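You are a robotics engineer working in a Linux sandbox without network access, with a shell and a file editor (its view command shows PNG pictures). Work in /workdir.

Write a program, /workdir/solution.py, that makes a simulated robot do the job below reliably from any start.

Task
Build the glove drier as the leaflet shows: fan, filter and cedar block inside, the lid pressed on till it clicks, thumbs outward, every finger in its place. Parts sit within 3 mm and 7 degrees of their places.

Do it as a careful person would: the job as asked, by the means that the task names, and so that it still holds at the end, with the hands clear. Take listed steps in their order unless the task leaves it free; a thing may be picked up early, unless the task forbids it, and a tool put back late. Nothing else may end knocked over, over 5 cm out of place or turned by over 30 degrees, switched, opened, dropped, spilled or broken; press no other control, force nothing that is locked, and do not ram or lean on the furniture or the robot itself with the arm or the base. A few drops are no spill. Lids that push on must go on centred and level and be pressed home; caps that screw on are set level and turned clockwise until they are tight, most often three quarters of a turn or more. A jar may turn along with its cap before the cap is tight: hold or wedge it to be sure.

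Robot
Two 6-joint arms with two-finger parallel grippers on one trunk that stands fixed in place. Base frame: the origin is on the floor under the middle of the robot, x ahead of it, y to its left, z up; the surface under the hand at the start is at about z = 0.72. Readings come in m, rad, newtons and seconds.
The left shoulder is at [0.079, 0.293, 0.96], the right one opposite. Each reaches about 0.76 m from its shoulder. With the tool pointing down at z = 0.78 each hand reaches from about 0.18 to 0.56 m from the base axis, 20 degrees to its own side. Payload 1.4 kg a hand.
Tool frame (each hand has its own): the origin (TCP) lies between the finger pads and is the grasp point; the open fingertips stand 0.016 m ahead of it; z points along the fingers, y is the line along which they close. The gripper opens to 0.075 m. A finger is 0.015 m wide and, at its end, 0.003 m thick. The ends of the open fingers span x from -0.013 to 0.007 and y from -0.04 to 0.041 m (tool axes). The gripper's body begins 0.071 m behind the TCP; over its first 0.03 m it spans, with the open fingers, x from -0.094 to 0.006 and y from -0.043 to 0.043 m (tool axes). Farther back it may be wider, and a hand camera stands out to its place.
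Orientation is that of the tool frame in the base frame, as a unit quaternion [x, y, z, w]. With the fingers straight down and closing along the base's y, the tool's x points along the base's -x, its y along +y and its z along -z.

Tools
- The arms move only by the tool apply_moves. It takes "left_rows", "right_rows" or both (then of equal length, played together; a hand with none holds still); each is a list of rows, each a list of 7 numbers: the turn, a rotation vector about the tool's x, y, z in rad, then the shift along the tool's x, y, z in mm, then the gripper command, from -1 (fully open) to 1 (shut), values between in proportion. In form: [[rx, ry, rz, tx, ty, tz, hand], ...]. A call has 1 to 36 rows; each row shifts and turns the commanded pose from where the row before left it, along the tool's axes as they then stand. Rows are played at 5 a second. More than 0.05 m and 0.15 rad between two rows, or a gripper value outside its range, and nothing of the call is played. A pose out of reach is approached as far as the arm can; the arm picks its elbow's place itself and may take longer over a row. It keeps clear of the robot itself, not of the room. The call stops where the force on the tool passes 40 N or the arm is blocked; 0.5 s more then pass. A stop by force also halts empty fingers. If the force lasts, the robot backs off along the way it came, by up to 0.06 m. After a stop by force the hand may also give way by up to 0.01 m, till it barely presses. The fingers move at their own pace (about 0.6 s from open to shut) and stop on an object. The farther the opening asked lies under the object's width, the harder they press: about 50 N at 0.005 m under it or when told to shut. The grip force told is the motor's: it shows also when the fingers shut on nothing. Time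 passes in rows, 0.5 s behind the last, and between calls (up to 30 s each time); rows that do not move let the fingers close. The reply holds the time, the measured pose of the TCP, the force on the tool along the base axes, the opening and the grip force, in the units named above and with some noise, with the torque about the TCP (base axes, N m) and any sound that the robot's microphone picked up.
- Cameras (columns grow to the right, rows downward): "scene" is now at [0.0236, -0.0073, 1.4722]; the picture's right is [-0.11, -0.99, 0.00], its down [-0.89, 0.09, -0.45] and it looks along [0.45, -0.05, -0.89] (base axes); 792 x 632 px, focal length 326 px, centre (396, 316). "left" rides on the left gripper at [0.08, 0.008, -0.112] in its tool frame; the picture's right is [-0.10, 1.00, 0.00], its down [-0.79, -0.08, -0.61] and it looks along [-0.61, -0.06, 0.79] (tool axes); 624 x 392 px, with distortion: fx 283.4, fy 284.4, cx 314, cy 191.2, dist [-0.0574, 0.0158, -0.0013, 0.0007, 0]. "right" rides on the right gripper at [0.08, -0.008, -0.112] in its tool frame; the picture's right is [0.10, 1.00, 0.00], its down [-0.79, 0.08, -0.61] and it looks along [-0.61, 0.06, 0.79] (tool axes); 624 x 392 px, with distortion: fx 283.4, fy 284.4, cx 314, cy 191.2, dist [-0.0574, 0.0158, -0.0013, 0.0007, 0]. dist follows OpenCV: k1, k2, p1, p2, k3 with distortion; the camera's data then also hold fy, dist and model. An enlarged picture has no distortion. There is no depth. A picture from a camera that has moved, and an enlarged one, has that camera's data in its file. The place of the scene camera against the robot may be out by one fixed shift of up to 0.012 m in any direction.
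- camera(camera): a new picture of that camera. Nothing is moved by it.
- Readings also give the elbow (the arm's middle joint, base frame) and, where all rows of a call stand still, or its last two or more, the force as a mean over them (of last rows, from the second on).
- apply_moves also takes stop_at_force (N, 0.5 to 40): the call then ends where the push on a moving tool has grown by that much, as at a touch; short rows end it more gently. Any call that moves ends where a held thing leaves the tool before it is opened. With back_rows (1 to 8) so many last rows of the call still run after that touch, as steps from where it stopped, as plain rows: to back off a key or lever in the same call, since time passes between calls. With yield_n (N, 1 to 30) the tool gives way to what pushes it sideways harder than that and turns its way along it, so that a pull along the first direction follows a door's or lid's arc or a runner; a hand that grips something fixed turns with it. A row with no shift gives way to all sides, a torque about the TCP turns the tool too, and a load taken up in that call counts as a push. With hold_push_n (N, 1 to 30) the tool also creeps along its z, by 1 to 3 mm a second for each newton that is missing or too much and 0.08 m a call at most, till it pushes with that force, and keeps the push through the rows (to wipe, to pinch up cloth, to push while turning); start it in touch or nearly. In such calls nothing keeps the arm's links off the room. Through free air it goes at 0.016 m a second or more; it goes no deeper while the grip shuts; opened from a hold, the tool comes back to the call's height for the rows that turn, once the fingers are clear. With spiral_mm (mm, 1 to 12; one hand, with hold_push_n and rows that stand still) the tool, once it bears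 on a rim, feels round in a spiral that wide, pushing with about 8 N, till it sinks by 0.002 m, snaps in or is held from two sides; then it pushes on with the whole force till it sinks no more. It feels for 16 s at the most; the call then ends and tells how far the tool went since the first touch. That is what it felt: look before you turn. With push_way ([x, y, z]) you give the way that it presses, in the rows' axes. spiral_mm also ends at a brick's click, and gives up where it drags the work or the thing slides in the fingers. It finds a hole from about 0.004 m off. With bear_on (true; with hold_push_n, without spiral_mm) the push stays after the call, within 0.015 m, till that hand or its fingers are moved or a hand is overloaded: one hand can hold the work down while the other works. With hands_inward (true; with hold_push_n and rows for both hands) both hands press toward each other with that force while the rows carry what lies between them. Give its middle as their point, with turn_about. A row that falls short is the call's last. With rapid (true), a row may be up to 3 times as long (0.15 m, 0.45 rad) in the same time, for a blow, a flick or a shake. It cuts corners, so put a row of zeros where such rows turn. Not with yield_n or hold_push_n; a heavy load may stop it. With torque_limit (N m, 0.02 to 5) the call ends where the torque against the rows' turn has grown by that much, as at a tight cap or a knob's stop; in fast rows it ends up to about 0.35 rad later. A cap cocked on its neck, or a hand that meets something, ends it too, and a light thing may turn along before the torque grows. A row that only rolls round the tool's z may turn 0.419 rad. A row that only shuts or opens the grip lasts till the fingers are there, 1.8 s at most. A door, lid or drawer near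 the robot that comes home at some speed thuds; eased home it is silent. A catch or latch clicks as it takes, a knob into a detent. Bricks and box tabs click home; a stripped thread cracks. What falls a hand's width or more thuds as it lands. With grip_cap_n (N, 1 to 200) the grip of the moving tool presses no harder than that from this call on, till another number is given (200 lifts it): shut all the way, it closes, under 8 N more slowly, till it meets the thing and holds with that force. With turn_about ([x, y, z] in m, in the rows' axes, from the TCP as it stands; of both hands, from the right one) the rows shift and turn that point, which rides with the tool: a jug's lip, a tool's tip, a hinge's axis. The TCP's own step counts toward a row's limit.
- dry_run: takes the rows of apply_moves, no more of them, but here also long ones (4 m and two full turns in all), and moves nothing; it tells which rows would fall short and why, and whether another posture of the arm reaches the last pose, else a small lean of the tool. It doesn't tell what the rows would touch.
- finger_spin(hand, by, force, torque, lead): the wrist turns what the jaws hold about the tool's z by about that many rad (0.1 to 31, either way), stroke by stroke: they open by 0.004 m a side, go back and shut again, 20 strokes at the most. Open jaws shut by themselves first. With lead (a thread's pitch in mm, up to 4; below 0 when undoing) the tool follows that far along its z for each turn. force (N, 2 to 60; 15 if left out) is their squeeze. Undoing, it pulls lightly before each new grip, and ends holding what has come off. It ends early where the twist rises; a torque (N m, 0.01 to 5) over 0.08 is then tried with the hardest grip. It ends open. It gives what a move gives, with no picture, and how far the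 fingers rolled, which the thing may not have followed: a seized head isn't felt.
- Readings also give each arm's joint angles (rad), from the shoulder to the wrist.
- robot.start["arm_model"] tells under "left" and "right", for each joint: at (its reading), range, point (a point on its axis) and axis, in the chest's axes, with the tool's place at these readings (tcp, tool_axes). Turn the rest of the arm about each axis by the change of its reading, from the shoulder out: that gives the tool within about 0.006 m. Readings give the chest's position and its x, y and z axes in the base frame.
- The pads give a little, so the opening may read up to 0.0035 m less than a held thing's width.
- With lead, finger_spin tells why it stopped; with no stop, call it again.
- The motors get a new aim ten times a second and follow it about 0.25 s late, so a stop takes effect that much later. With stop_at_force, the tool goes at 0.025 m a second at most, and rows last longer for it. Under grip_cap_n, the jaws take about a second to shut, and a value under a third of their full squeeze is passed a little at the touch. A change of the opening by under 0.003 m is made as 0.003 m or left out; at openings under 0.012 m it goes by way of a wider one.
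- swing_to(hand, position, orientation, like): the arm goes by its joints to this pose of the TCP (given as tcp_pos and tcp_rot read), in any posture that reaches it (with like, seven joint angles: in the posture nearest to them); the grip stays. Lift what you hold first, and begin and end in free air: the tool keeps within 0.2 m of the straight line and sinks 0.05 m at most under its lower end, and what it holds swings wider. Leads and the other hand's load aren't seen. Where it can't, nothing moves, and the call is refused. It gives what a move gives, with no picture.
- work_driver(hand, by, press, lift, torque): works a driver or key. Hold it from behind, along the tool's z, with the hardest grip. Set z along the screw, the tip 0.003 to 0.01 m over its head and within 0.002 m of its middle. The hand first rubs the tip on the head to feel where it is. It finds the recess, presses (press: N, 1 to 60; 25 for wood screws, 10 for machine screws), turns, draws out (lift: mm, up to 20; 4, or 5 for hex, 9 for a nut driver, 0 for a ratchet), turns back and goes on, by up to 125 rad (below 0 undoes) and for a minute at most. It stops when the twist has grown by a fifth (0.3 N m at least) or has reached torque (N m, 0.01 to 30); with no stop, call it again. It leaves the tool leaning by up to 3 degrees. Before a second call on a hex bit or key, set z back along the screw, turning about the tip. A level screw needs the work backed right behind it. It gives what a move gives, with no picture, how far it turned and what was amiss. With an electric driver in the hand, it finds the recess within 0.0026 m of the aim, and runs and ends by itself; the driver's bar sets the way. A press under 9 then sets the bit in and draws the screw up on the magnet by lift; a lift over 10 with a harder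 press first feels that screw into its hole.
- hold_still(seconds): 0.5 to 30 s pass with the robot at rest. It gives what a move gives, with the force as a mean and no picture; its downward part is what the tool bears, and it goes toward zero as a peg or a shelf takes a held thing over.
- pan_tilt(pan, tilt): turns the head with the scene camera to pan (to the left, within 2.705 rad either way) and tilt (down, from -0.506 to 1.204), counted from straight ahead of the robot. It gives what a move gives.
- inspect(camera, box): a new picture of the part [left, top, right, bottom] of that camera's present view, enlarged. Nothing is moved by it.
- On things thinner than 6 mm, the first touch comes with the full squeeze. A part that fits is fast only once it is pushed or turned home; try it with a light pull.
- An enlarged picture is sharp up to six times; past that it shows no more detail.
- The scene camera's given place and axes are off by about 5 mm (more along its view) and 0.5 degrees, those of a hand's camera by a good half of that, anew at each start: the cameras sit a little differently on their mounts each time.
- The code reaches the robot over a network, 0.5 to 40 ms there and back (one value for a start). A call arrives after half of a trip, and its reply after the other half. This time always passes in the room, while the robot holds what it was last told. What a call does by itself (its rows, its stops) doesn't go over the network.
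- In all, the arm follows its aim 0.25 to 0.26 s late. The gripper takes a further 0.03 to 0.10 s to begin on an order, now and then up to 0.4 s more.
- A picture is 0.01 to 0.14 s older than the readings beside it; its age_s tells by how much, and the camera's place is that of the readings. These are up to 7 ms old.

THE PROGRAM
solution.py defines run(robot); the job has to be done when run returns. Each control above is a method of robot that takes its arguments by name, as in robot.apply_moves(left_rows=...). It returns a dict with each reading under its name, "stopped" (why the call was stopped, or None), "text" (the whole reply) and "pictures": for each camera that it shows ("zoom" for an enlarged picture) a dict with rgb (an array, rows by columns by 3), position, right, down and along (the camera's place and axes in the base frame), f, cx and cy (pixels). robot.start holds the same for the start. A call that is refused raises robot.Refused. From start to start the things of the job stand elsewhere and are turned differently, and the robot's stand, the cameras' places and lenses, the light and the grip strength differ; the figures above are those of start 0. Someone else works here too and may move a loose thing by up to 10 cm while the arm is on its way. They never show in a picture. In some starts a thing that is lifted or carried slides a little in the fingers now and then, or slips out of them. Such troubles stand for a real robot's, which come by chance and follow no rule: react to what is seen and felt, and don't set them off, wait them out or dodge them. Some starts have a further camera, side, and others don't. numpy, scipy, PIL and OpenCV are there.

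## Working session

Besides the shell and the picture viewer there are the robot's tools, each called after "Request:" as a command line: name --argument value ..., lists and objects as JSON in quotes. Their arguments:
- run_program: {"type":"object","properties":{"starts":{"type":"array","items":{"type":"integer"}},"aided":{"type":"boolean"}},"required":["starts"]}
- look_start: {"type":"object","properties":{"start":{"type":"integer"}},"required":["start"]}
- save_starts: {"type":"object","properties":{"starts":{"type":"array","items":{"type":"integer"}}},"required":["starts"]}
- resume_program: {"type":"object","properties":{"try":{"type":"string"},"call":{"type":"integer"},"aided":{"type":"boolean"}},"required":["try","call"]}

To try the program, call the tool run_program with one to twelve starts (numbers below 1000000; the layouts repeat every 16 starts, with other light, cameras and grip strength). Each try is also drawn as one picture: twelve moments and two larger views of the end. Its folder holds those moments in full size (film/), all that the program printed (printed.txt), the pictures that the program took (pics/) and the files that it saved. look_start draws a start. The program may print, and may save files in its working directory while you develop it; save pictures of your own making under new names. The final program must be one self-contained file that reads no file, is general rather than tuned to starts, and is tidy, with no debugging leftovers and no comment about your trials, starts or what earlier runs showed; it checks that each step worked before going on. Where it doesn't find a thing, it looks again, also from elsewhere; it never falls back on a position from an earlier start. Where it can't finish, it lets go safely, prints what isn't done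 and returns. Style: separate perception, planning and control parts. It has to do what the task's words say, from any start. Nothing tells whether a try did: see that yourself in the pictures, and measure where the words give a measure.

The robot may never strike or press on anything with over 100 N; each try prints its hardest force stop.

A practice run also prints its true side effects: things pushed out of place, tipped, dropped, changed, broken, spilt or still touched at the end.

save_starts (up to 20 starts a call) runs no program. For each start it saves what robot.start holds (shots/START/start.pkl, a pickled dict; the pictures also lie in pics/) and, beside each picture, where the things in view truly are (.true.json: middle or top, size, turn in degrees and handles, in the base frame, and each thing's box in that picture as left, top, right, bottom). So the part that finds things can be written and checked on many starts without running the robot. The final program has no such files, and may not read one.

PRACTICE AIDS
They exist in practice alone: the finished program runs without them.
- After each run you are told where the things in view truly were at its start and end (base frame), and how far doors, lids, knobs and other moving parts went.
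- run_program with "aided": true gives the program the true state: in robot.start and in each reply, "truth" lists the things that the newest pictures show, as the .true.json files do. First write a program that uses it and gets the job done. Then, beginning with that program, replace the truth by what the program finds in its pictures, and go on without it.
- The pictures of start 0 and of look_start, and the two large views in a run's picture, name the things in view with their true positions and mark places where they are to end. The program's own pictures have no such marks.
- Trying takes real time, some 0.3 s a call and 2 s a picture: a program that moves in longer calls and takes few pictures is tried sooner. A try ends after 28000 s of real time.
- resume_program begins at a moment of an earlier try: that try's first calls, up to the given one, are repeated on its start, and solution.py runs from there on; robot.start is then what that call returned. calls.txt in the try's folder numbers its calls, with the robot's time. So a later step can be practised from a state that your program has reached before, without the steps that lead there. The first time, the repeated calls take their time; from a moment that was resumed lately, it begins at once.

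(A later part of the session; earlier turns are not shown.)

```bash
cd /workdir; cat src/f_planning.py
```

```text
# ======================================================================================
# Planning: grasps, regrasps and paths
# ======================================================================================

def hand_points():
    """Points over the fingers and the gripper's body, which finger each rides on, and the berth each needs."""
    points, rides = [np.r_[GRIPPER.skin(15 * MM), CAMERA_MOUNT.skin(12 * MM)]], [0]
    for side, finger in zip((1, -1), FINGERS):
        fine, coarse = finger.skin(3 * MM), finger.skin(8 * MM)
        points.append(np.r_[fine[fine[:, 2] > -15 * MM], coarse[coarse[:, 2] <= -15 * MM]])
        rides.append(side)
    rides, points = np.repeat(rides, [len(p) for p in points]), np.vstack(points)
    return points, rides, .055 * (12 * MM - points[:, 2])


HAND_POINTS, HAND_RIDES, HAND_BERTH = hand_points()
EXTREMES = np.unique((HAND_POINTS @ np.r_[box(1, .3, (.2, 3)), box(1, 1, (-1, .3)), box(.2, 1, (.1, 1))].T).argmax(0))
HAND_EXTREMES, EXTREME_RIDES = np.c_[HAND_POINTS[EXTREMES], np.ones(len(EXTREMES))], HAND_RIDES[EXTREMES]
LIMB_BALLS = [(1, np.linspace((0, 0, .16), (0, 0, UPPER_ARM), 3), .06),
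              (2, np.linspace((0, 0, .03), (FOREARM[0], 0, FOREARM[1]), 7), .055),
              (3, np.linspace((0, 0, 0), (0, 0, -WRIST), 3), .05),
              (3, np.linspace((.03, 0, -.02), (.06, 0, -WRIST), 3), .048)]


def hand_at(opening):
    return HAND_POINTS + np.outer(HAND_RIDES, Y) * opening / 2


class Obstacles:
    """Bodies to keep clear of, as a flat list of solids."""

    def __init__(self, bodies):
        self.planes, corners = [], []
        for body in bodies:
            T = body.T
            for solid in body.shape.bulk:
                self.planes.append(solid.planes @ inv(T))
                corners.append(carry(T, solid.corners))
        self.low, self.high = np.array([c.min(0) for c in corners]), np.array([c.max(0) for c in corners])

    def gaps(self, points, berth, enough):
        """The room that points of shape (poses, n, 3) have beyond their berth, for each pose, up to `enough`."""
        berth = np.broadcast_to(berth, points.shape[:2]).ravel()
        flat, gaps = points.reshape(-1, 3), np.full(len(berth), enough)
        low, high = flat - (berth + enough)[:, None], flat + (berth + enough)[:, None]
        for k in np.flatnonzero(((self.low < high.max(0)) & (self.high > low.min(0))).all(1)):
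            near = np.flatnonzero(low[:, 2] < self.high[k, 2])
            near = near[((low[near] < self.high[k]) & (high[near] > self.low[k])).all(1)]
            depth = (flat[near] @ self.planes[k][:, :3].T + self.planes[k][:, 3]).max(1)
            gaps[near] = np.minimum(gaps[near], depth - berth[near])
        return gaps.reshape(points.shape[:2]).min(1)

    def arm_gaps(self, arm, q, opening, enough, load=None):
        """The room left round an arm, and the points of its `load` in the tool's axes, at postures (n, 6)."""
        def placed(T, points):
            return points @ T[:, :3, :3].transpose(0, 2, 1) + T[:, None, :3, 3]

        frames = arm.model.frames(q)
        sets = [(frames[link], balls, radius) for link, balls, radius in LIMB_BALLS]
        sets.append((frames[6], hand_at(opening), HAND_BERTH))
        if load is not None:
            sets.append((frames[6], load, 0.))
        return np.min([self.gaps(placed(T, points), berth, enough) for T, points, berth in sets], 0)


def backed_off(tool, way, distance):
    """Tool poses moved back along the fingers (way 0) or straight up (way 1)."""
    T = tool.copy()
    T[..., :3, 3] += (Z if way else -tool[..., :3, 2]) * distance
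    return T


def likeness(tools, other):
    """1 for poses that are the same as another, falling to 0 at about 40 mm or 30 degrees from it."""
    return np.maximum(1 - norm(tools[..., :3, 3] - other[:3, 3]) / .04 - norm(norm(tools[..., :3, :3] - other[:3, :3])) / .8, 0)


def near_trunk(arm, q):
    """Whether, at any of these postures, the robot may refuse to bring its hand so close to itself."""
    return q[:, 2].max() > 2.3 or Obstacles([Frame(shape=TRUNK)]).arm_gaps(arm, q, OPEN, .1).min() < 40 * MM


def posture_costs(arm, q, care):
    """For postures (2, n, 6) at work and lifted: a joint near its end, a stretched or folded elbow and a reach across cost more."""
    room, stretch = joint_room(q).min(0), np.maximum(1.5 - q[..., 2].min(0), 0)
    cost = 2 * (np.maximum(.3 - room, 0) / .25) ** 2 + care * (stretch / .4) ** 2 + 2 * np.maximum(q[0, ..., 2] - 2.3, 0)
    return np.where(room > .05, cost + (np.maximum(-q[0, ..., 0] * arm.side - .9, 0) / .2) ** 2, np.inf)


class Visit:
    """How an arm holds a part at one place, and how it comes and goes there with open fingers.

    The tool comes in turned from the grasp by `skew`, and the part is left to settle between the shutting
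    fingers. The `blockers` are loose parts that have to be taken out of its way first.
    """

    STAND_OFF = 45 * MM

    def __init__(self, arm, symmetry, grasp, opening, way, skew=np.eye(4), blockers=()):
        self.arm, self.symmetry, self.grasp, self.opening, self.way = arm, symmetry, grasp, opening, way
        self.skew, self.blockers, self.allowed = skew, blockers, False


class Station:
    """A pose at which a part is taken up or set down, with a cost for each arm, symmetry and grasp.

    The costs start from the postures and from what has failed before; `examine` adds what the obstacles have to say.
    """

    SKEWS = [(0, 0), (10, 0), (-10, 0), (0, 14), (0, -14), (12, 15), (12, -15), (-12, 15), (-12, -15)]

    def __init__(self, planner, T, rise, push=0., toll=0., askew=False, easy_lean=50 * DEG):
        self.kind, self.grasps, self.arms, self.obstacles = planner.kind, planner.grasps, planner.arms, planner.obstacles
        self.T, self.rise, self.visits, self.movable, self.symmetries = T, rise, {}, planner.movable, planner.symmetries
        self.itself = Obstacles([Frame(T, None, self.kind.shape)])
        angles = np.array(self.SKEWS if askew else self.SKEWS[:1]) * DEG
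        self.skews = np.array([shift(0, 0, 8 * MM) @ pose(rot([x, 0, z])) @ shift(0, 0, -8 * MM) for x, z in angles])
        tools = (T @ self.symmetries)[:, None, None] @ planner.holds @ self.skews[:, None]
        self.tools = tools.reshape(-1, len(self.grasps), 4, 4)
        lean = np.arccos(np.clip(-self.tools[..., 2, 2], -1, 1))
        lever = norm((self.tools[..., :3, 3] - self.tools[..., :3, :3] @ (.044, 0, .22) - T[:3, 3])[..., :2])
        cost = (lean / easy_lean) ** 2 + (lever / .1) ** 2 * push / 28 + toll + [grasp.cost / 2 for grasp in self.grasps]
        cost += np.tile(norm(angles) / (4 * DEG), len(self.symmetries))[:, None] * (1 + planner.widths / .1)
        clear = self._roughly_clear(planner)
        self.costs = np.full((len(self.arms), *cost.shape), np.inf)
        for costs, arm in zip(self.costs, self.arms):
            costs[clear] = cost[clear] + self._reach_costs(arm, self.tools[clear], 1 if push else .5)
        self.best = self.costs.min(1)

    def _roughly_clear(self, planner):
        """At which of the tool's poses the outermost points of the hand meet nothing."""
        hand = self.tools @ HAND_EXTREMES.T + self.tools[..., 1:2] * np.outer(planner.widths / 2, EXTREME_RIDES)[:, None]
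        hand = hand[..., :3, :].swapaxes(-1, -2)
        clear = hand[..., 2].min(-1) > planner.world.mat.T[2, 3] - MAT_THICKNESS
        if clear.any():
            clear[clear] = self.obstacles.gaps(hand[clear], HAND_BERTH[EXTREMES], MM) > 0
        return clear

    def _reach_costs(self, arm, tools, care):
        q = np.array([arm.model.readings(backed_off(tools, 1, height)) for height in (0, self.rise)])
        return posture_costs(arm, q, care) + 1.5 * sum(likeness(tools, failed) for failed in arm.failures)

    def examine(self, a, g):
        """The visit for this arm and grasp; None if looking at it has changed its cost."""
        s = self.costs[a, :, g].argmin()
        if (a, s, g) not in self.visits:
            self.costs[a, s, g] += self._find_visit(a, s, g)
        elif self._allowed(self.visits[a, s, g], self.tools[s, g]):
            return self.visits[a, s, g]
        else:
            self.costs[a, s, g] = np.inf
            self.costs[a] += .5 * likeness(self.tools, self.tools[s, g])
        self.best[a] = self.costs[a].min(0)
        return None

    def best_visit(self, most=np.inf):
        """The cheapest visit that stands examination, if that costs less than `most`."""
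        while self.best.min() < most:
            visit = self.examine(*np.unravel_index(self.best.argmin(), self.best.shape))
            if visit:
                return visit
        return None

    def _find_visit(self, a, s, g):
        """Choose the way in and the opening of the fingers; gives the cost of the room and the view that they leave."""
        arm, grasp, tool = self.arms[a], self.grasps[g], self.tools[s, g]
        ample, least = 6 * MM, np.inf
        lifted = arm.model.readings(np.array([backed_off(tool, 1, self.rise * k) for k in (0, .5, 1)]))
        spare = self.obstacles.arm_gaps(arm, lifted, grasp.width, ample).min()
        for way, play in itertools.product((0, 1), (9 * MM, 5 * MM, 2.5 * MM)) if spare > 0 else ():
            handicap, opening = .15 * way + (9 * MM - play) * 60, min(grasp.width + 2 * play, OPEN)
            if handicap >= least:
                continue
            q = arm.model.readings(np.array([backed_off(tool, way, Visit.STAND_OFF * k) for k in (0, .2, .45, .7, 1)]))
            if joint_room(q).min() > .03 and self.itself.arm_gaps(arm, q, opening, ample).min() > -1 * MM:
                gap = min(spare, self.obstacles.arm_gaps(arm, q, opening, ample).min())
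                blockers = [part for part, bulk in self.movable.items()
                            if gap > 0 and bulk.arm_gaps(arm, np.r_[q, lifted], opening, ample).min() < MM]
                cost = handicap + 2 * (1 - gap / ample) ** 2 + 2 * REGRASP_TOLL * len(blockers)
                cost += self._blindness(arm, backed_off(tool, way, 28 * MM)) if gap > 0 else np.inf
                if cost < least:
                    least, (symmetry, skew) = cost, divmod(s, len(self.skews))
                    self.visits[a, s, g] = Visit(arm, self.symmetries[symmetry], grasp, opening, way, self.skews[skew], blockers)
        return least

    def _blindness(self, arm, tool):
        """A cost for other things hiding the part from the hand's camera, and for that looking too flat or too steeply."""
        eye, shape = tool @ arm.eye.local, self.kind.shape
        targets = carry(self.T, shape.centre + box(1, 1, 1) * (shape.high - shape.low) * .35)
        rays = np.linspace(eye[:3, 3], targets, 30, axis=1)[:, 2:-2]
        hidden = (self.obstacles.gaps(rays, 0., MM) < 0).mean()
        slant, askance = angle_between(eye[:3, 2], -Z) / DEG, np.arccos(abs(eye[:3, 2] @ self.T[:3, 2])) / DEG
        return 5 * hidden ** 3 + (max(slant - 50, 0) / 25) ** 2 + (max(32 - askance, 0) / 30) ** 2 * self.kind.round

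    def _allowed(self, visit, tool):
        """Ask the robot, once, whether it will come this close to its own body."""
        if not visit.allowed:
            arm, poses = visit.arm, [tool, backed_off(tool, visit.way, visit.STAND_OFF), backed_off(tool, 1, self.rise)]
            visit.allowed = all(arm.allows(nudged(arm, q, (-9 * MM, 0, -3 * MM))[None])
                                for q in arm.model.readings(np.array(poses)) if near_trunk(arm, q[None]))
        return visit.allowed


REGRASP_TOLL = 3.


def cheapest_chain(best, stopovers):
    """The cost and the links (station, hold, station) of the best way from station 0 to station 1.

    `best` has the cost of each hold, that is of each arm with each grasp, at each station.
    """
    holding, sources, history, totals = best[0], np.zeros(best.shape[1], int), [], []
    for count in range(max(stopovers) + 1):
        arrival = holding + best
        history.append((sources, arrival.argmin(1)))
        totals.append(arrival[1].min() if count in stopovers else np.inf)
        departure = arrival.min(1)[:, None] + REGRASP_TOLL + best
        departure[:2] = np.inf
        holding, sources = departure.min(0), departure.argmin(0)
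    links, station = [], 1
    for sources, holds in history[np.argmin(totals)::-1]:
        links.insert(0, (sources[holds[station]], holds[station], station))
        station = links[0][0]
    return min(totals), links


def cheapest_route(stations, stopovers, most=np.inf):
    """The cost and the first leg (visit, next station, visit there) of the best way from station 0 to station 1."""
    best, shape = np.array([station.best.ravel() for station in stations]), stations[0].best.shape
    while True:
        cost, links = cheapest_chain(best, stopovers)
        if cost >= most:
            return np.inf, None
        visits = []
        for source, hold, target in links:
            for n in (source, target):
                visits.append(stations[n].examine(*np.unravel_index(hold, shape)))
                best[n] = stations[n].best.ravel()
        if all(visits):
            return cost, (visits[0], stations[links[0][2]], visits[1])


def free_spots(world, part, count=5, shun=()):
    """Places on the mat, well apart and away from the parts to `shun`, with the most room round them."""
    spots = carry(world.mat.T, grid((.16, .02), (.38, .02), 0, 0, 0, 0)[:, :3] + (-.06, 0, 0))
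    spots = spots[np.abs(carry(inv(world.mat.T), spots)[:, 0] + .06) < .17 - part.shape.reach]
    spots = spots[spots[:, 0] > .28]
    things = [body for body in world.in_the_way(but=part) if body not in (world.mat, world.table)]
    room = Obstacles(things).gaps(spots[:, None] + np.outer([8, 50, 150], Z) * MM, 0., .12)
    fittings = np.vstack([s.corners for s in world.mat.shape.solids[2:]])
    room = np.minimum(room, norm(spots[:, None] - carry(world.mat.T, fittings)).min(1) + 15 * MM)
    room -= np.abs(spots[:, 0] - .33) * .1
    for other in shun:
        room[norm(spots - other.middle) < .19 + part.shape.reach] = 0
    chosen = []
    while len(chosen) < count and room.max() > min(part.shape.reach, 24 * MM):
        chosen.append(spots[room.argmax()])
        room[norm(spots - chosen[-1]) < .09] = 0
    return chosen


class Planner:
    """Ways to move one part with some arms and grasps, counting on the `movable` parts being taken out of the way.

    A leg is (the visit that takes it up, the pose on the mat where it is set down or None for its seat, the visit there).
    `ghosts` are further bodies to keep clear of.
    """

    def __init__(self, world, part, arms, grasps, movable=(), ghosts=()):
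        self.world, self.part, self.kind, self.arms, self.grasps = world, part, part.kind, arms, grasps
        self.holds, self.widths = np.array([grasp.T for grasp in grasps]), np.array([grasp.width for grasp in grasps])
        self.movable, self.symmetries = {other: Obstacles([other]) for other in movable}, part.kind.symmetries
        self.obstacles = Obstacles([body for body in world.in_the_way(but=part) if body not in movable] + list(ghosts))

    def start(self):
        return Station(self, self.part.T, 25 * MM, askew=self.grasps is self.kind.all_grasps)

    def _stopovers(self, shun=()):
        """Poses on the mat at which the part may be set down to be taken up another way."""
        kind, stations = self.kind, []
        for spot, up in itertools.product(free_spots(self.world, self.part, shun=shun), kind.ups):
            upright = up[2] == 1
            for yaw in np.arange(0, 2 * np.pi / (len(kind.symmetries) if upright else 1), 30 * DEG):
                T = kind.resting(up, yaw, spot)
                skin = carry(moved(T, 3 * MM * Z), kind.shape.skin(5 * MM))
                if self.obstacles.gaps(skin[None], np.minimum(8 * MM, skin[:, 2] - spot[2] - MM), MM)[0] > 0:
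                    stations.append(Station(self, T, 20 * MM, toll=0 if upright else 1))
        return stations

    def _goal(self, seat):
        easy_lean = (14 if self.kind is FILTER else 50) * DEG
        return Station(self, seat.T, self.kind.sinks + 15 * MM, self.kind.push, easy_lean=easy_lean)

    def transfer(self, seat, shun=()):
        """The cost of getting the part into a seat, and the first leg of that.

        With parts to `shun`, the first leg only takes it to a place on the mat away from these.
        """
        ends = [self.start(), self._goal(seat)]
        cost, leg = (np.inf, None) if shun else cheapest_route(ends, [0], REGRASP_TOLL + 3)
        if not leg and all(station.best_visit() for station in ends):
            cost, leg = cheapest_route(ends + self._stopovers(shun), range(bool(shun), 4))
        return cost, leg and (leg[0], None if leg[1] is ends[1] else leg[1].T, leg[2])

    def release(self, seat=None):
        """The rest of a leg for a part that is held: into the seat if that can be, else onto the mat."""
        visit = seat and self._goal(seat).best_visit(6)
        if visit:
            return None, visit
        back = [Station(self, self.part.origin, 20 * MM)] if self.kind.large and self.part.origin is not None else []
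        stations = [station for station in self._stopovers() + back if station.best_visit(20)]
        if not stations:
            raise Trouble(f"there is nowhere to put the {self.part.name} as it is held")
        station = min(stations, key=lambda station: station.best.min())
        return station.T, station.best_visit()


def pinches(part):
    """Rough grasps from all round, wherever a part as it lies has two sides that face away from each other.

    The sides may stand at an angle to the pads; the part then turns as the fingers shut.
    """
    cell, pad, nearby, grasps = 1.5 * MM, np.ones((8, 10)), np.ones((5, 5)), []
    skin, half = carry(part.T, part.shape.skin(cell)) - part.middle, int(part.shape.reach / cell) + 8
    for bearing, slant, lean in itertools.product(np.arange(0, 360, 15), (0, 12, -12), leans(60, 10)):
        R = rot(Z * bearing * DEG) @ rot(X * slant * DEG) @ rot(Y * lean * DEG) @ DOWNWARD
        points, sides = skin @ R, np.full((2, 2 * half, 2 * half), -1, np.float32)
        for side, sign in zip(sides, (1, -1)):
            np.maximum.at(side, tuple((points[:, ::2] / cell + half).astype(int).T), sign * points[:, 1])
        left, right = (cv2.dilate(side, pad) for side in sides)
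        width, middle = left + right, (left - right) / 2
        slope = (cv2.dilate(middle, nearby) - cv2.erode(middle, nearby)) / (4 * cell)
        firm = (cv2.dilate(width, nearby) < width + 2 * MM) & (cv2.erode(width, nearby) > np.maximum(.6 * width, 3 * MM))
        cells = np.argwhere(firm & (slope < 1.9) & (width < OPEN - 7 * MM))
        width, slope = width[tuple(cells.T)], slope[tuple(cells.T)]
        tcps = np.insert((cells - half) * cell, 1, middle[tuple(cells.T)], 1) - 8 * MM * Z
        above = tcps @ R[2] + (FINGERTIP * MM @ R[2]).min() - abs(R[2, 1]) * width / 2 > skin[:, 2].min() + 1.2 * MM
        strips = np.where(above, np.round(tcps[:, 0] / part.shape.reach * 2.5), np.nan)
        for strip in np.unique(strips[above]):
            within = np.flatnonzero(strips == strip)
            for k in {within[pick(tcps[within] @ R[2])] for pick in (np.argmin, np.argmax)}:
                cost = 4 * slope[k] + abs(strip) + abs(slant) / 6 + (tcps[k] - tcps[within].mean(0)) @ R[2] / .02
                grasps.append(Grasp(inv(part.T) @ pose(R, part.middle + R @ tcps[k]), float(width[k]), cost, rough=True))
    return grasps


def plan_pinch(world, part, arms):
    """A visit that gets some hold on a part which none of its own grasps can take up, if there is one."""
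    planner = Planner(world, part, arms, pinches(part))
    planner.symmetries = planner.symmetries[:1]
    return planner.start().best_visit()


def plan_view(world, arms, spot, beside, ghosts, sought=None):
    """An arm and a posture from which its camera sees a spot well, from another side than the points `beside` do.

    `ghosts` are further bodies to keep clear of. The part `sought` is what is thought to be there.
    """
    ways = np.array([rot(Z * bearing) @ rot(Y * slant) @ Z for bearing in np.arange(0, 360, 20) * DEG
                     for slant in np.array([8, 22, 36, 50, 62]) * DEG])
    obstacles, others, choices = Obstacles(world.in_the_way() + ghosts), Obstacles(world.in_the_way(but=sought)), []
    targets = sought.skin() if sought else spot + grid((.02, .01), (.02, .01), 0, 0, 0, 0)[:, :3]
    targets = targets[::len(targets) // 25 + 1]
    lines = targets[:, None] + ways[:, None, None] * np.arange(4, 200, 4)[:, None] * MM
    hidden = (others.gaps(lines.reshape(-1, *lines.shape[2:]), -MM, MM) < 0).reshape(len(ways), -1).mean(1)
    parallax = np.arccos(np.clip((ways @ unit(beside - spot).T).max(1), -1, 1))
    costs = np.maximum(40 * DEG - parallax, 0) * 3 + 3 * np.abs(.87 - ways[:, 2]) + 4 * hidden
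    eyes = np.array([pose(aligning(Z, -way) @ rot(Z * roll) @ rot(-X * 14 * DEG), spot + way * distance) for way in ways
                     for distance in (.24, .3) for roll in np.arange(0, 360, 30) * DEG])
    costs = np.repeat(np.where(hidden < .8, costs, np.inf), len(eyes) // len(ways))
    for arm in arms:
        postures = arm.model.readings(eyes @ inv(arm.eye.local))
        room = joint_room(postures)
        choices += [(costs[k] + max(.3 - room[k], 0) * 2, arm, postures[k]) for k in np.flatnonzero((room > .06) & (costs < 9))]
    for _, arm, q in sorted(choices, key=lambda choice: choice[0]):
        if arm.model.pose(q)[2, 3] > world.mat.T[2, 3] + .11 and obstacles.arm_gaps(arm, q[None], OPEN, .03)[0] > .02:
            if not near_trunk(arm, q[None]) or arm.allows(q[None]):
                return arm, q
    raise Trouble("no hand can look there")


def nudged(arm, q, by):
    """A posture near q that moves the tool by about that much, keeping its attitude as far as it can."""
    goal, weight = moved(tool_pose(q, arm.side), by), np.r_[1, 1, 1, .08, .08, .08]
    for _ in range(8):
        T = tool_pose(q, arm.side)
        miss = np.r_[goal[:3, 3] - T[:3, 3], rotvec(goal[:3, :3] @ T[:3, :3].T)] * weight
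        J = jacobian(q, arm.side) * weight[:, None]
        q = q + np.linalg.solve(J.T @ J + .002 * np.eye(6), J.T @ miss)
        q = np.clip(q, JOINT_RANGE[:, 0] + [.1, .1, .6, .1, .3, .1], JOINT_RANGE[:, 1] - [.1, .1, .2, .1, .3, .1])
    return q


def timed(arm, corners, speed=1.):
    """One posture for each row along a chain of postures, with a soft start and stop."""
    dense = np.vstack([np.linspace(a, b, 12, endpoint=False) for a, b in zip(corners, corners[1:])] + [corners[-1]])
    tools = tool_pose(dense, arm.side)
    swing = norm(np.diff(tools[:, :3, :3], axis=0).reshape(-1, 9)) / np.sqrt(2)
    effort = np.max([np.abs(np.diff(dense, axis=0)).max(1) / .11, norm(np.diff(tools[:, :3, 3], axis=0)) / .035,
                     swing / .11], 0)
    clock = np.r_[0, np.cumsum(effort / speed + 1e-9)]
    ticks = np.linspace(0, clock[-1], int(clock[-1]) + 2)
    rows = np.array([np.interp(ticks, clock, joint) for joint in dense.T]).T
    rows = np.vstack([rows[:1], rows, rows[-1:], rows[-1:]])
    return (rows[:-2] + rows[1:-1] + rows[2:]) / 3


def plan_path(arm, goal, obstacles, opening, load=None):
    """Postures, one for each row, that take the arm to the goal posture well clear of everything."""
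    start, ample = arm.q, 22 * MM
    ends = arm.model.pose(np.array([start, goal]))[:, :3, 3]
    end_gaps = obstacles.arm_gaps(arm, np.array([start, goal]), opening, ample, load)

    def chains():
        yield [start, goal]
        for rise, inward in itertools.product((.0, .03, .06, .1, .15, .2), (0, .07)):
            top = max(ends[:, 2].min() + rise, min(ends[:, 2].max(), ends[:, 2].min() + .08) + rise / 2)
            yield [start] + [nudged(arm, q, (-inward * (p[0] > .3), 0, max(top - p[2], rise / 3)))
                             for q, p in zip((start, goal), ends)] + [goal]
        for rise in (.04, .12):
            up, over = (nudged(arm, q, (0, 0, rise)) for q in (start, goal))
            for bent in (up, over, arm.rest):
                yield [start, up, np.r_[start[0], bent[1:]], np.r_[goal[0], bent[1:]], over, goal]
        random = np.random.default_rng(0)
        for _ in range(60):
            yield [start] + [nudged(arm, q, random.normal((0, 0, .08), .06))
                             for q in (start, (start + goal) / 2, goal)] + [goal]

    least, best = np.inf, None
    for tries, chain in enumerate(chains()):
        path = timed(arm, chain)
        dense = np.linspace(np.vstack([start, path[:-1]]), path, 2, endpoint=False, axis=1).reshape(-1, 6)
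        away = norm(arm.model.pose(dense)[:, None, :3, 3] - ends)
        wanted = np.minimum((end_gaps - 2 * MM + .25 * away).min(1), ample)
        gaps = obstacles.arm_gaps(arm, dense, opening, ample, load)
        lack = (wanted - gaps).max() if (gaps > np.minimum(wanted, 2 * MM)).all() else np.inf
        if lack < least and (not near_trunk(arm, path) or arm.allows(path[::-len(path) // 30][::-1])):
            least, best = lack, path
        if least < (1 if tries < 13 else 8) * MM:
            break
    if best is None:
        raise Trouble(f"no clear way for the {arm.name} arm")
    return best
```

```bash
cd /workdir; cat src/h2_handling.py
```

```text
# ======================================================================================
# The job: taking parts up and putting them in their places
# ======================================================================================

def strayed(part, grasp):
    """Whether a held part sits in the fingers so differently from a grasp that plans for it no longer hold."""
    off = twist(grasp.T, inv(part.local))
    return norm(off[:3]) > 3.5 * MM or norm(off[3:]) > 6 * DEG


def check_hold(arm):
    if arm.width < 3 * MM:
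        raise Trouble(f"the {arm.held.name} has left the fingers")


def take_hold(place, part, visit):
    """Shut the fingers on a part, after making sure from close by where it is."""
    arm, grasp, world = visit.arm, visit.grasp, place.world
    part.T = part.T @ visit.symmetry
    planned, arm.opening = part.T, visit.opening

    def tool_at(distance):
        return backed_off(part.T @ grasp.T @ visit.skew, visit.way, distance)

    def see(**leeway):
        before = part.T
        share, count = look(world, arm, corners_of(part), [world.loose_prior(part, **leeway)], place.head)[part]
        if share < .4 or count < 12:
            part.T, part.doubtful = before, True
            raise Trouble(f"the {part.name} isn't seen where it was")
        if norm(twist(planned, part.T) / np.repeat([8 * MM, 12 * DEG], 3)) > 1:
            raise Trouble(f"the {part.name} stands otherwise than was thought")

    place.travel(arm, arm.posture_for(tool_at(visit.STAND_OFF)))
    see()
    arm.glide(tool_at(28 * MM))
    arm.settle(tool_at(28 * MM), np.zeros(3), 2 * MM, 2 * DEG, height=5 * MM, tries=3)
    see(place=1 * MM, angle=1.5 * DEG)
    arm.glide(tool_at(1 * MM), 6 * MM)
    arm.settle(tool_at(0), np.zeros(3), 1.2 * MM, 1.2 * DEG)
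    miss = twist(tool_at(0), arm.tool.T)
    if norm(miss[:3]) > 6 * MM:
        raise Trouble(f"the hand stays {norm(miss[:3]) / MM:.0f} mm short of the {part.name}")
    arm.set_grip(0, part.kind.squeeze)
    if not (4 * MM < arm.width if grasp.rough else -4.5 * MM < arm.width - grasp.width < 2.5 * MM):
        width, part.doubtful = arm.width, True
        arm.set_grip(visit.opening)
        raise Trouble(f"the fingers shut to {width / MM:.0f} mm on the {part.name}")
    off = twist(tool_at(0), arm.tool.T) * [1, 0, 1, 0, 1, 0]
    part.origin = part.T if world.lies_flat(part) else part.origin
    part.parent, part.local, arm.held, arm.heard = arm.tool, inv(twisted(grasp.T, off)), part, ""


def lift(place, arm):
    """Raise the held part till it is clear of what stands round it."""
    tools = np.array([moved(arm.tool.T, height * MM * Z) for height in (25, 45, 65)])
    q = arm.model.readings(tools)
    gaps = place.obstacles(arm).arm_gaps(arm, np.nan_to_num(q), arm.width, 5 * MM, arm.load())
    arm.glide(tools[np.where(joint_room(q) > 0, gaps, -1).argmax()], 6 * MM)
    check_hold(arm)


def see_load(place, arm, loose=1.):
    """See how the held part sits in the fingers."""
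    check_hold(arm)
    look(place.world, arm, corners_of(arm.held), [in_hand_prior(arm, loose)], place.head)


def abandon(place, arm):
    """Let go of the held part just above a free spot of the mat, without tilting it if that can be."""
    points, spots = np.r_[arm.load(), hand_at(arm.width + 15 * MM)], free_spots(place.world, arm.held)
    middle, hover = carry(arm.held.local, arm.held.shape.centre), 20 * MM
    others = Obstacles([part for part in place.world.parts if part is not arm.held])
    for attitude in (arm.tool.T[:3, :3], DOWNWARD) if spots else ():
        turned = [rot(Z * yaw) @ attitude for yaw in np.arange(0, 360, 20) * DEG]
        height = 3 * MM - (points @ attitude[2]).min()
        tools = np.array([pose(R, spot - R @ middle * [1, 1, 0] + height * Z) for spot in spots for R in turned])
        q = arm.model.readings(np.array([tools, backed_off(tools, 1, hover)]))
        gaps = np.minimum(*[obstacles.arm_gaps(arm, postures, OPEN, 15 * MM, arm.load())
                            for obstacles, postures in zip((others, place.obstacles(arm)), np.nan_to_num(q))])
        costs = posture_costs(arm, q, .5) + (1 - gaps / (15 * MM)) * 5
        if costs.min() < 4:
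            place.travel(arm, q[1, costs.argmin()])
            arm.glide(tools[costs.argmin()], 3 * MM, False)
            return place.forget_load(arm)
    raise Trouble("there is no room on the mat")


def let_go(visit):
    arm = visit.arm
    arm.held.hang_from(None)
    arm.held = None
    arm.set_grip(min(visit.opening, visit.grasp.width + 10 * MM))
    arm.glide(backed_off(arm.tool.T, visit.way, visit.STAND_OFF), 6 * MM)


class Placing:
    """Setting a held part down at the pose T on the mat."""

    def __init__(self, place, visit, T):
        self.place, self.visit, self.arm, self.part, self._T = place, visit, visit.arm, visit.arm.held, T
        self.kind, self.hover = self.part.kind, 20 * MM

    @property
    def T(self):
        return self._T

    def tool_at(self, gap, yaw=0.):
        """The tool's pose when the part is that far above its place, and turned by that much."""
        T = pose(rot(Z * yaw) @ self.T[:3, :3], self.T[:3, 3] + gap * Z)
        return T @ self.visit.symmetry @ inv(self.part.local)

    def see(self, loose):
        see_load(self.place, self.arm, loose)

    def approach(self):
        self.place.travel(self.arm, self.arm.posture_for(self.tool_at(self.hover)))
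        self.see(1.)

    def finish(self):
        arm, part = self.arm, self.part
        arm.glide(self.tool_at(5 * MM), 4 * MM)
        arm.settle(self.tool_at(3 * MM), part.local[:3, 3], 3 * MM, .8 * DEG)
        arm.glide(self.tool_at(-1.5 * MM), 2 * MM, False)
        let_go(self.visit)
        self.place.world.put_down(part, part.middle + Z)
        look(self.place.world, arm, corners_of(part), [self.place.world.loose_prior(part)], self.place.head)


class Fitting(Placing):
    """Putting a held part into its seat and pressing it home."""

    def __init__(self, place, visit, seat):
        super().__init__(place, visit, None)
        self.seat, self.hover = seat, self.kind.sinks + 15 * MM

    @property
    def T(self):
        return self.seat.T

    @property
    def gap(self):
        return self.seat.misfit(self.part)[1]

    def see(self, loose):
        """Look at the part and at what it goes onto; the latter has to be where it is thought to be."""
        check_hold(self.arm)
        priors = [in_hand_prior(self.arm, loose)] + drier_priors(self.seat.holder)
        focus = np.vstack([corners_of(self.part), carry(self.T, box(.02, .02, (-.005, .02)))])
        found = look(self.place.world, self.arm, focus, priors, self.place.head)
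        shares, counts = np.array([found[part] for part in found if part.hangs_from(self.seat.base)]).T
        if shares @ counts < .4 * counts.sum():
            raise Trouble("the drier isn't seen where it was")

    def line_up(self, yaw=0.):
        """Stand just above the seat's mouth, so that lowering leads into it."""
        arm, mouth, point = self.arm, self.kind.sinks, self.part.local[:3, 3]
        arm.glide(self.tool_at(mouth + 7 * MM, yaw), 3 * MM)
        arm.settle(self.tool_at(mouth, yaw), point, 1 * MM, .8 * DEG, 6 * MM, 3 * MM, 5)
        self.see(.4)
        arm.settle(self.tool_at(mouth, yaw), point, .8 * MM, .8 * DEG, 6 * MM, 3 * MM, 8)

    def enter(self):
        """Lower the part through the seat's mouth, feeling for that if it bears on the rim; tells whether it is in."""
        arm, mouth = self.arm, self.kind.sinks
        self.line_up()
        arm.lower(self.gap - mouth + 3 * MM)
        arm.lower(4 * MM)
        if self.gap > mouth - 3.5 * MM and self.seat.misfit(self.part)[0] < 3 * MM:
            arm.push(-Z, np.clip(self.kind.push, 2, 10), 3, spiral_mm=4 if self.kind.push else 3)
        self.see(.6)
        aside, gap, angle = self.seat.misfit(self.part)
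        return aside < 3.5 * MM and gap < mouth - 2.5 * MM and angle < 7 * DEG

    def press(self):
        """Push the part home, the harder the more often that has been tried."""
        force = self.kind.forces[min(self.seat.presses, len(self.kind.forces) - 1)]
        self.seat.presses += 1
        self.arm.glide(self.tool_at(min(self.gap, 1 * MM)), 3 * MM, False)
        if force:
            self.push(force)

    def push(self, force):
        if force > 10:
            self.arm.bear(-Z * force, self.T[:3, 3])
        self.arm.push(-Z, force, 10)

    def finish(self):
        for _ in range(4):
            if self.seat.guides(self.part) or self.enter():
                break
            self.arm.glide(moved(self.arm.tool.T, (self.hover - self.gap) * Z), 4 * MM)
            self.see(2.)
            if strayed(self.part, self.visit.grasp):
                raise Trouble(f"the {self.seat.name} has shifted in the fingers")
        else:
            raise Trouble(f"the {self.seat.name} doesn't enter its seat")
        self.press()
        self.part.T = self.T @ shift(0, 0, max(self.gap, 0)) @ self.visit.symmetry
        let_go(self.visit)
        self.check()
        self.seat.fill(self.part)

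    def check(self):
        """With the hand clear, make sure that the part sits in its seat; if it isn't seen there, find out how it stands.

        It may have stayed as it was let go, or have dropped the rest of the way.
        """
        part, seat, best = self.part, self.seat, 0
        part.T = left = part.T @ inv(self.visit.symmetry)
        part.hang_from(seat.holder.part)
        for start, leeway, swing, least in ((left, .3, .4, .55), (seat.T, .3, .4, .55), (left, 3, 2, .4)):
            before, part.T = part.local, start
            priors = [Prior(part, np.array([leeway, leeway, 2]) * MM, swing * DEG, pivot=np.zeros(3))]
            share, _ = look(self.place.world, self.arm, corners_of(part), priors + drier_priors(seat.holder), self.place.head)[part]
            if share < best - .03:
                part.local = before
            best = max(share, best)
            if best > least and seat.holds(part):
                return
        part.hang_from(None)
        part.doubtful = best < .5
        raise Trouble(f"the {seat.name} doesn't sit right")


class Closing(Fitting):
    """The lid has to be heard to click. While it hovers, its shadow makes the base's edges misleading."""

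    def see(self, loose):
        check_hold(self.arm)
        priors = [in_hand_prior(self.arm, loose)]
        look(self.place.world, self.arm, corners_of(self.part), priors, self.place.head, self.seat.base)

    def push(self, force):
        for _ in range(3):
            super().push(force)
            if self.clicked():
                break

    def clicked(self):
        self.seat.clicked |= "snap" in self.arm.heard or "click" in self.arm.heard
        return self.seat.clicked

    def check(self):
        super().check()
        if not self.clicked() and (self.gap > .7 * MM or self.seat.presses < 3):
            self.part.hang_from(None)
            raise Trouble("the lid hasn't clicked")


class Slotting(Fitting):
    """The filter has next to no play, neither between the base's walls nor between the ribs further down."""

    RIBS = 27.3 * MM

    def enter(self):
        """Go in between the walls askew, turn straight so that they centre the filter, and rock it into the slots."""
        arm, point = self.arm, self.part.local[:3, 3]
        askew = max((22 * DEG, -22 * DEG), key=lambda yaw: joint_room(arm.model.readings(self.tool_at(self.hover, yaw))))
        self.line_up(askew)
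        for yaw in (askew, askew * .45):
            arm.glide(self.tool_at(self.RIBS + 5.5 * MM, yaw), 3 * MM)
            arm.settle(self.tool_at(self.RIBS + 5.5 * MM, yaw), point, 1 * MM, .8 * DEG, height=1 * MM)
        arm.glide(self.tool_at(self.RIBS + 5.5 * MM), 3 * MM, False)
        self.see(.6)
        arm.settle(self.tool_at(self.RIBS), point, 1 * MM, .6 * DEG, 3.5 * MM, 1.5 * MM, 4)
        arm.lower(self.gap - self.RIBS + 1 * MM)
        for swing in np.array([2, -3, 3, -4, 4, -3]) * DEG:
            arm.rock(Z, point, swing, yaw_of(self.tool_at(0) @ inv(arm.tool.T)))
            arm.lower(1.5 * MM, 1)
            self.see(1.)
            if self.gap < self.RIBS - 2.5 * MM and self.seat.misfit(self.part)[2] < 1.5 * DEG:
                return True
        return False


def fitting(place, visit, seat):
    return {LID: Closing, FILTER: Slotting}.get(seat.kind, Fitting)(place, visit, seat)
```

```bash
cd /workdir; cat src/h3_job.py src/h1_workplace.py; cat dev/pall.sh dev/mk.sh; ls snaps
```

```text
# ======================================================================================
# The job: the leaflet, step by step
# ======================================================================================

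class Builder:
    MOST_SETBACKS, MOST_GOES = 8, 20

    def __init__(self, robot):
        self.foundation, self.steps = leaflet_steps()
        self.place = Workplace(robot, [seat.kind for seat in [self.foundation] + self.steps])
        self.world, self.arms = self.place.world, self.place.arms
        self.errands = 6

    def left_to_do(self):
        return [seat for seat in self.steps if seat.part is None]

    def open_seats(self):
        return [seat for seat in self.left_to_do() if seat.holder.part]

    def loose_parts(self):
        return [part for part in self.world.parts if not part.hangs_from(self.foundation.part)]

    def build(self):
        self.place.get_ready()
        self.foundation.part = self.world.all_of(BASE)[0]
        self.carry_on()

    def carry_on(self):
        goes, setbacks = [], []
        while True:
            self.take_stock()
            if not self.left_to_do():
                return
            seat = self.left_to_do()[0]
            if setbacks.count(seat) >= self.MOST_SETBACKS or goes.count(seat) >= self.MOST_GOES:
                raise Trouble(f"the {seat.name} couldn't be fitted")
            goes.append(seat)
            try:
                self.work_on(seat)
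            except Trouble as trouble:
                note(f"{seat.name}: {trouble}")
                setbacks.append(seat)
                self.free_hands()

    def take_stock(self):
        """Check that everything, fitted or loose, is still where it was, and find again what isn't."""
        holders = [seat for seat in dict.fromkeys(step.holder for step in self.steps) if seat.part]
        gone = self.place.survey(holders, self.open_seats())
        for part in gone:
            note(f"the {part.name} isn't where it was")
        for seat in self.steps:
            if seat.part in gone:
                seat.part = None
        self.place.find_missing(self.open_seats())
        while self.refill():
            self.place.find_missing(self.open_seats())

    def refill(self):
        """Count a part as fitted that is found to sit right in a seat into which it was pressed; tells whether there is one."""
        for seat, part in itertools.product(self.open_seats(), self.loose_parts()):
            if (seat.clicked if seat.kind is LID else seat.presses) and seat.holds(part) and not part.doubtful:
                seat.fill(part)
                return True
        return False

    def choose(self, seat):
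        """The loose part that is best moved next on the way to filling a seat, and the leg that moves it."""
        errand = self.errands > 0 and self.fetch_early()
        self.errands = self.errands - 1 if errand else 0
        errand = errand or self.clear_drier(seat.kind)
        if errand:
            return errand
        parts = [part for part in self.loose_parts() if part.kind is seat.kind]
        if not parts:
            self.place.search_anew()
            raise Trouble("it can't be found")
        parts.sort(key=lambda part: -part.middle[1] - seat.guides(part))
        cost, chosen, leg = np.inf, None, None
        for grasps, part in itertools.product((seat.kind.grasps, seat.kind.all_grasps), parts):
            if cost > (REGRASP_TOLL + 3 if grasps is seat.kind.grasps else 3 * REGRASP_TOLL):
                its_cost, its_leg = Planner(self.world, part, self.arms, grasps).transfer(seat)
                if its_cost < cost:
                    cost, chosen, leg = its_cost, part, its_leg
        return (chosen, leg) if leg else self.make_room(parts[:1]) or self.rescue(parts)

    def aside(self, part, shun):
        """A leg that takes a part to a handier place on the mat, away from the parts to `shun`."""
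        seat = next(seat for seat in self.left_to_do() if seat.kind is part.kind)
        return Planner(self.world, part, self.arms, part.kind.all_grasps).transfer(seat, shun)[1]

    def hardship(self, part, ghosts=()):
        """The cost of the easiest way to take a part up."""
        start = Planner(self.world, part, self.arms, part.kind.all_grasps, ghosts=ghosts).start()
        return start.best.min() if start.best_visit() else np.inf

    def fetch_early(self):
        """A part that will be hard to get at once the drier has grown before it, and a leg that fetches it now."""
        ghosts = [Frame(seat.T, None, seat.kind.shape) for seat in self.left_to_do()]
        base = self.foundation.part
        for part in self.loose_parts():
            if part.middle[0] > base.middle[0] and not any(seat.kind is part.kind for seat in self.steps[:4]):
                later = self.hardship(part, ghosts)
                leg = later > 4.5 and self.hardship(part) + 2 < later and self.aside(part, [base])
                if leg:
                    return part, leg
        return None

    def clear_drier(self, due):
        """The topmost part that lies loose in or on the drier though another kind is due, and a leg that takes it away."""
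        base = self.foundation.part
        for part in sorted(self.loose_parts(), key=lambda part: -part.middle[2]):
            if part.kind is not due and (np.abs(carry(inv(base.T), part.middle)[:2]) < base.shape.high[:2]).all():
                leg = self.aside(part, [base])
                if leg:
                    return part, leg
        return None

    def make_room(self, blocked):
        """A part that stands in the way of the last of the `blocked` ones, and a leg that takes it aside, if any."""
        part = blocked[-1]
        movable = [other for other in self.loose_parts() if other not in blocked and not other.kind.large
                   and norm(other.middle - part.middle) < .19 + other.shape.reach]
        visit = Planner(self.world, part, self.arms, part.kind.all_grasps, movable).start().best_visit()
        if not visit or not visit.blockers or len(blocked) > 3:
            return None
        for other in visit.blockers:
            leg = self.aside(other, blocked)
            if leg:
                return other, leg
        return self.make_room(blocked + visit.blockers[:1])

    def rescue(self, parts):
        """One of the parts that none of their own grasps will move, and a leg that gets it onto the open mat anyhow."""
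        for part in parts:
            visit = plan_pinch(self.world, part, self.arms)
            if visit:
                return part, (visit, None, None)
        raise Trouble(f"no hand can get at the {parts[0].name}")

    def work_on(self, seat):
        """Take a part to a seat, or to a place from which it can be taken there."""
        part, (visit, stop, next_visit) = self.choose(seat)
        arm = visit.arm
        attempted = part.T @ visit.symmetry @ visit.grasp.T @ visit.skew
        try:
            take_hold(self.place, part, visit)
            if visit.grasp.rough:
                lift(self.place, arm)
                abandon(self.place, arm)
                return arm.back_away()
            if seat.guides(part) and (seat.presses < len(part.kind.forces) or part.kind is LID):
                visit.symmetry = seat.symmetry_of(part)
                return fitting(self.place, visit, seat).finish()
            lift(self.place, arm)
            see_load(self.place, arm)
            placing = self.approach(next_visit, seat if stop is None else None, stop)
            attempted = placing.tool_at(0)
            placing.finish()
        except Trouble:
            arm.failures.append(attempted)
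            raise

    def approach(self, visit, seat, stop):
        """Bring the held part over its seat or its stop; where it slides in the fingers, plan anew."""
        arm, part = visit.arm, visit.arm.held
        for _ in range(4):
            if strayed(part, visit.grasp):
                stop, visit = Planner(self.world, part, [arm], [arm.grasp()]).release(seat)
            placing = fitting(self.place, visit, seat) if stop is None else Placing(self.place, visit, stop)
            placing.approach()
            if not strayed(part, visit.grasp):
                return placing
        raise Trouble(f"the {part.name} keeps sliding in the fingers")

    def free_hands(self):
        """After trouble: set down what is still held, in a rougher way each time that fails, and back away."""
        for arm in self.arms:
            for set_down in (self.set_down, abandon, abandon, Workplace.forget_load):
                try:
                    if arm.held:
                        arm.set_grip(0, arm.held.kind.squeeze)
                        (set_down if arm.width > 3 * MM else Workplace.forget_load)(self.place, arm)
                    arm.back_away()
                    break
                except Trouble as trouble:
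                    note(f"freeing the {arm.name} hand: {trouble}")

    def set_down(self, place, arm):
        """Leave the held part in a seat that it is well into, or else stand it on the mat."""
        part = arm.held
        seats = [seat for seat in self.open_seats() if seat.kind is part.kind]
        if any(seat.misfit(part)[0] < 6 * MM and seat.misfit(part)[1] < .6 * part.kind.sinks for seat in seats):
            return let_go(Visit(arm, None, arm.grasp(), OPEN, 0))
        lift(place, arm)
        see_load(place, arm)
        stop, visit = Planner(self.world, part, [arm], [arm.grasp()]).release()
        self.approach(visit, None, stop).finish()


def run(robot):
    builder = Builder(robot)
    try:
        builder.build()
    except (Trouble, robot.Refused) as trouble:
        note(f"giving up: {trouble}")
        builder.free_hands()
    left = builder.left_to_do()
    note("not done: " + ", ".join(seat.name for seat in left) if left else "the glove drier is built")
# ======================================================================================
# The job: keeping track of things
# ======================================================================================

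class Workplace:
    """The robot's arms and head with what they know of the table, where parts of the given kinds are to be found."""

    def __init__(self, robot, kinds):
        self.kinds, self.world, self.head = kinds, World(), Head(robot)
        self.arms = [Arm(robot, name) for name in SIDES]
        self.overview, self.complete, self.looks, self.spots, self.chances = None, None, [], None, None
        self.vanished = []   # parts that weren't seen where they were; till they are found, their places are kept clear of

    def obstacles(self, arm):
        others = [body for other in self.arms if other is not arm for body in other.hand() + other.limbs]
        return Obstacles(self.world.in_the_way(but=arm.held) + others + self.vanished)

    def travel(self, arm, q):
        """Take one arm to a posture, with the other out of its way."""
        for other in self.arms:
            if other is not arm:
                self.park(other)
        arm.travel(q, self.obstacles(arm))

    def park(self, arm):
        if not arm.parked:
            arm.travel(arm.rest, self.obstacles(arm))

    def missing(self):
        kinds = list(self.kinds)
        for part in self.world.parts:
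            kinds.remove(part.kind)
        return kinds

    def forget_load(self, arm):
        """Open a hand whose part has to be looked for anew."""
        self.world.parts.remove(arm.held)
        self.search_anew([arm.held])
        arm.held = None
        arm.set_grip(min(arm.width + 15 * MM, OPEN))

    def _new_overview(self, view):
        return Survey(self.world, view, [body for arm in self.arms for body in arm.hand() + arm.limbs], None, self.complete)

    def get_ready(self):
        """Clear the view, find the mat and the parts, and get to know the arms."""
        for arm in self.arms:
            arm.follow(timed(arm, [arm.q, arm.rest]))
        self._first_overview()
        self.overview.find(self.missing())
        self.overview.outline_clutter()
        for arm in self.arms:
            self._calibrate(arm)
        self.search_anew()
        self._clear_doubts()
        self.overview.outline_clutter()

    def _first_overview(self):
        """Turn the head one way after another till it makes out the mat, the base and the lid."""
        for pan, tilt in Head.POSES:
            self.head.turn(pan, tilt)
            view, self.world.parts, self.world.clutter = self.head.mosaic(), [], []
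            try:
                locate_mat(self.world, view)
            except Trouble as trouble:
                note(trouble)
                continue
            self.overview = self._new_overview(view)
            self.overview.outline_clutter()
            self.overview.find([BASE, LID])
            if len(self.world.parts) == 2:
                return
        raise Trouble("the drier's base and lid can't be found")

    def _calibrate(self, arm):
        """Learn where the camera sits on the gripper, and how the arm differs from its readings."""
        postures = [arm.model.readings(pose(rot(-Y * lean) @ rot(Z * yaw * arm.side) @ DOWNWARD,
                                            carry(self.world.mat.T, (x, y * arm.side, z))))
                    for x, y, z, yaw, lean in [(-.1, .08, .17, -.3, .1), (-.04, .1, .19, -.5, .6),
                                               (-.09, .28, .15, 1., .1), (-.08, .2, .15, -1.3, .15)]]
        for k, q in enumerate(q for q in postures if joint_room(q) > .03):
            self.travel(arm, q)
            if k == 0:
                views = [(arm.picture(), arm.width)]
                arm.set_grip(25 * MM)
                views.append((arm.picture(carry(arm.tool.T, box(.02, .03, (-.04, .02)))), arm.width))
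                locate_eye(arm, views)
                arm.set_grip(OPEN)
            look(self.world, arm)

    def survey(self, holders, open_seats):
        """Look over the table again; gives the parts that aren't where they were, which are forgotten.

        The `holders` are the filled seats whose parts carry others, the base's first.
        """
        for arm in self.arms:
            self.park(arm)
        base, earlier, self.overview = holders[0].part, self.overview, self._new_overview(self.head.mosaic())
        if LID in self.missing():   # it may hide much of the rest
            self.find_missing(open_seats)
        self.overview.relocate(base, holders)
        gone = [part for part in self.world.parts if part is not base and not self.overview.confirms(part, earlier)]
        self.vanished = [part for part in self.world.parts if any(part.hangs_from(other) for other in gone)]
        self.world.parts = [part for part in self.world.parts if part not in self.vanished]
        if gone:
            self.search_anew(self.vanished)
        return self.vanished

    def search_anew(self, lost=()):
        """Forget where missing parts have been looked for; they are likeliest near where the `lost` ones were last."""
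        self.spots = self.world.table_spots()
        self.chances = 1 + sum((5 * np.exp(-(norm((self.spots - part.middle)[:, :2]) / .11) ** 2) for part in lost),
                               np.zeros(len(self.spots)))

    def find_missing(self, open_seats):
        known = list(self.world.parts)
        self._find(self.overview, open_seats, least=.2)
        for part in self.world.parts:
            part.doubtful |= part not in known
        self._clear_doubts(open_seats)
        self.vanished = []
        if not self.missing():
            self.complete, self.overview.stands = self.overview, [part.copy() for part in self.world.parts]

    def _find(self, survey, open_seats, **options):
        for seat in open_seats:
            if seat.kind in self.missing() and not any(norm(part.T[:3, 3] - seat.T[:3, 3]) < .015 for part in self.world.parts):
                survey.find_in(seat)
        survey.find(self.missing(), **options)

    def _look_closer(self, spot, open_seats, suspects):
        """Look for what is missing about a spot, through a hand's camera and from a new side; gives that survey.

        The `suspects` are doubtful parts there, which are forgotten unless they are found again.
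        """
        earlier = [self.overview] + [survey for there, survey in self.looks if norm(there - spot) < .04]
        eyes = np.array([survey.eye for survey in earlier])
        arm, q = plan_view(self.world, self.arms, spot, eyes, self.vanished, *suspects[:1])
        self.travel(arm, q)
        look(self.world, arm)
        view = arm.picture(np.vstack([spot + box(.06, .06, .025)] + [part.middle + box(*[part.shape.reach] * 3) for part in suspects]))
        view.frame = arm.eye.copy()
        self.world.parts = [part for part in self.world.parts if part not in suspects]
        survey = Survey(self.world, view, arm.hand(), earlier[-1])
        self.looks.append((spot, survey))
        self._find(survey, open_seats, hints=suspects)
        return survey

    def _likeliest_spot(self):
        """Where to look next for what is missing, if anywhere: the more often a spot was seen, the less it promises."""
        promise = self.overview.promise(self.spots, self.missing()) * self.chances
        nearness = np.exp(-(norm(self.spots[:, None] - self.spots) / .04) ** 2)
        return self.spots[(nearness @ promise * promise ** .5).argmax()] if promise.max() > 1.7 else None

    def _clear_doubts(self, open_seats=()):
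        """Look closer at doubtful parts, and then, while any is missing, at the likeliest places first."""
        checked, self.looks = [], []
        while True:
            doubtful = [part for part in self.world.parts if part.doubtful
                        and sum(norm(part.middle - spot) < .03 for spot in checked) < 2]
            spot = doubtful[0].middle if doubtful else self._likeliest_spot() if self.missing() else None
            if spot is None:
                return
            checked.append(spot)
            suspects = [part for part in doubtful if part.kind.hue == doubtful[0].kind.hue and norm(part.middle - spot) < .09]
            distance = norm((self.spots - spot)[:, :2])
            seen = distance < .035
            try:
                seen |= self._look_closer(spot, open_seats, suspects).sees(self.spots) & (distance < .07)
            except Trouble as trouble:
                note(f"no closer look: {trouble}")
            self.chances[seen & (not doubtful)] *= .08
            if sum(norm(spot - other) < .03 for other in checked) > 1:
                for part in set(self.world.parts) - set(suspects):
                    part.doubtful &= part.merit < .4 or part in shifted(suspects, [part])
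#!/bin/bash
cd /workdir; echo "$@" | tr ' ' '\n' | xargs -P2 -I{} sh -c 'OMP_NUM_THREADS=1 timeout 500 python dev/p2.py {} > /tmp/p2_{}.txt 2>&1'; for l in "$@"; do tail -14 /tmp/p2_$l.txt | cut -c1-220; done
#!/bin/bash
# dev solution: mk.sh "resume=...,stop=..."
printf "import sys; sys.path.insert(0,'/workdir/dev')\nfrom shim import *\ndef run(robot): main(robot,$1)\n" > /workdir/solution.py
0.pkl
12.pkl
14.pkl
3.pkl
```

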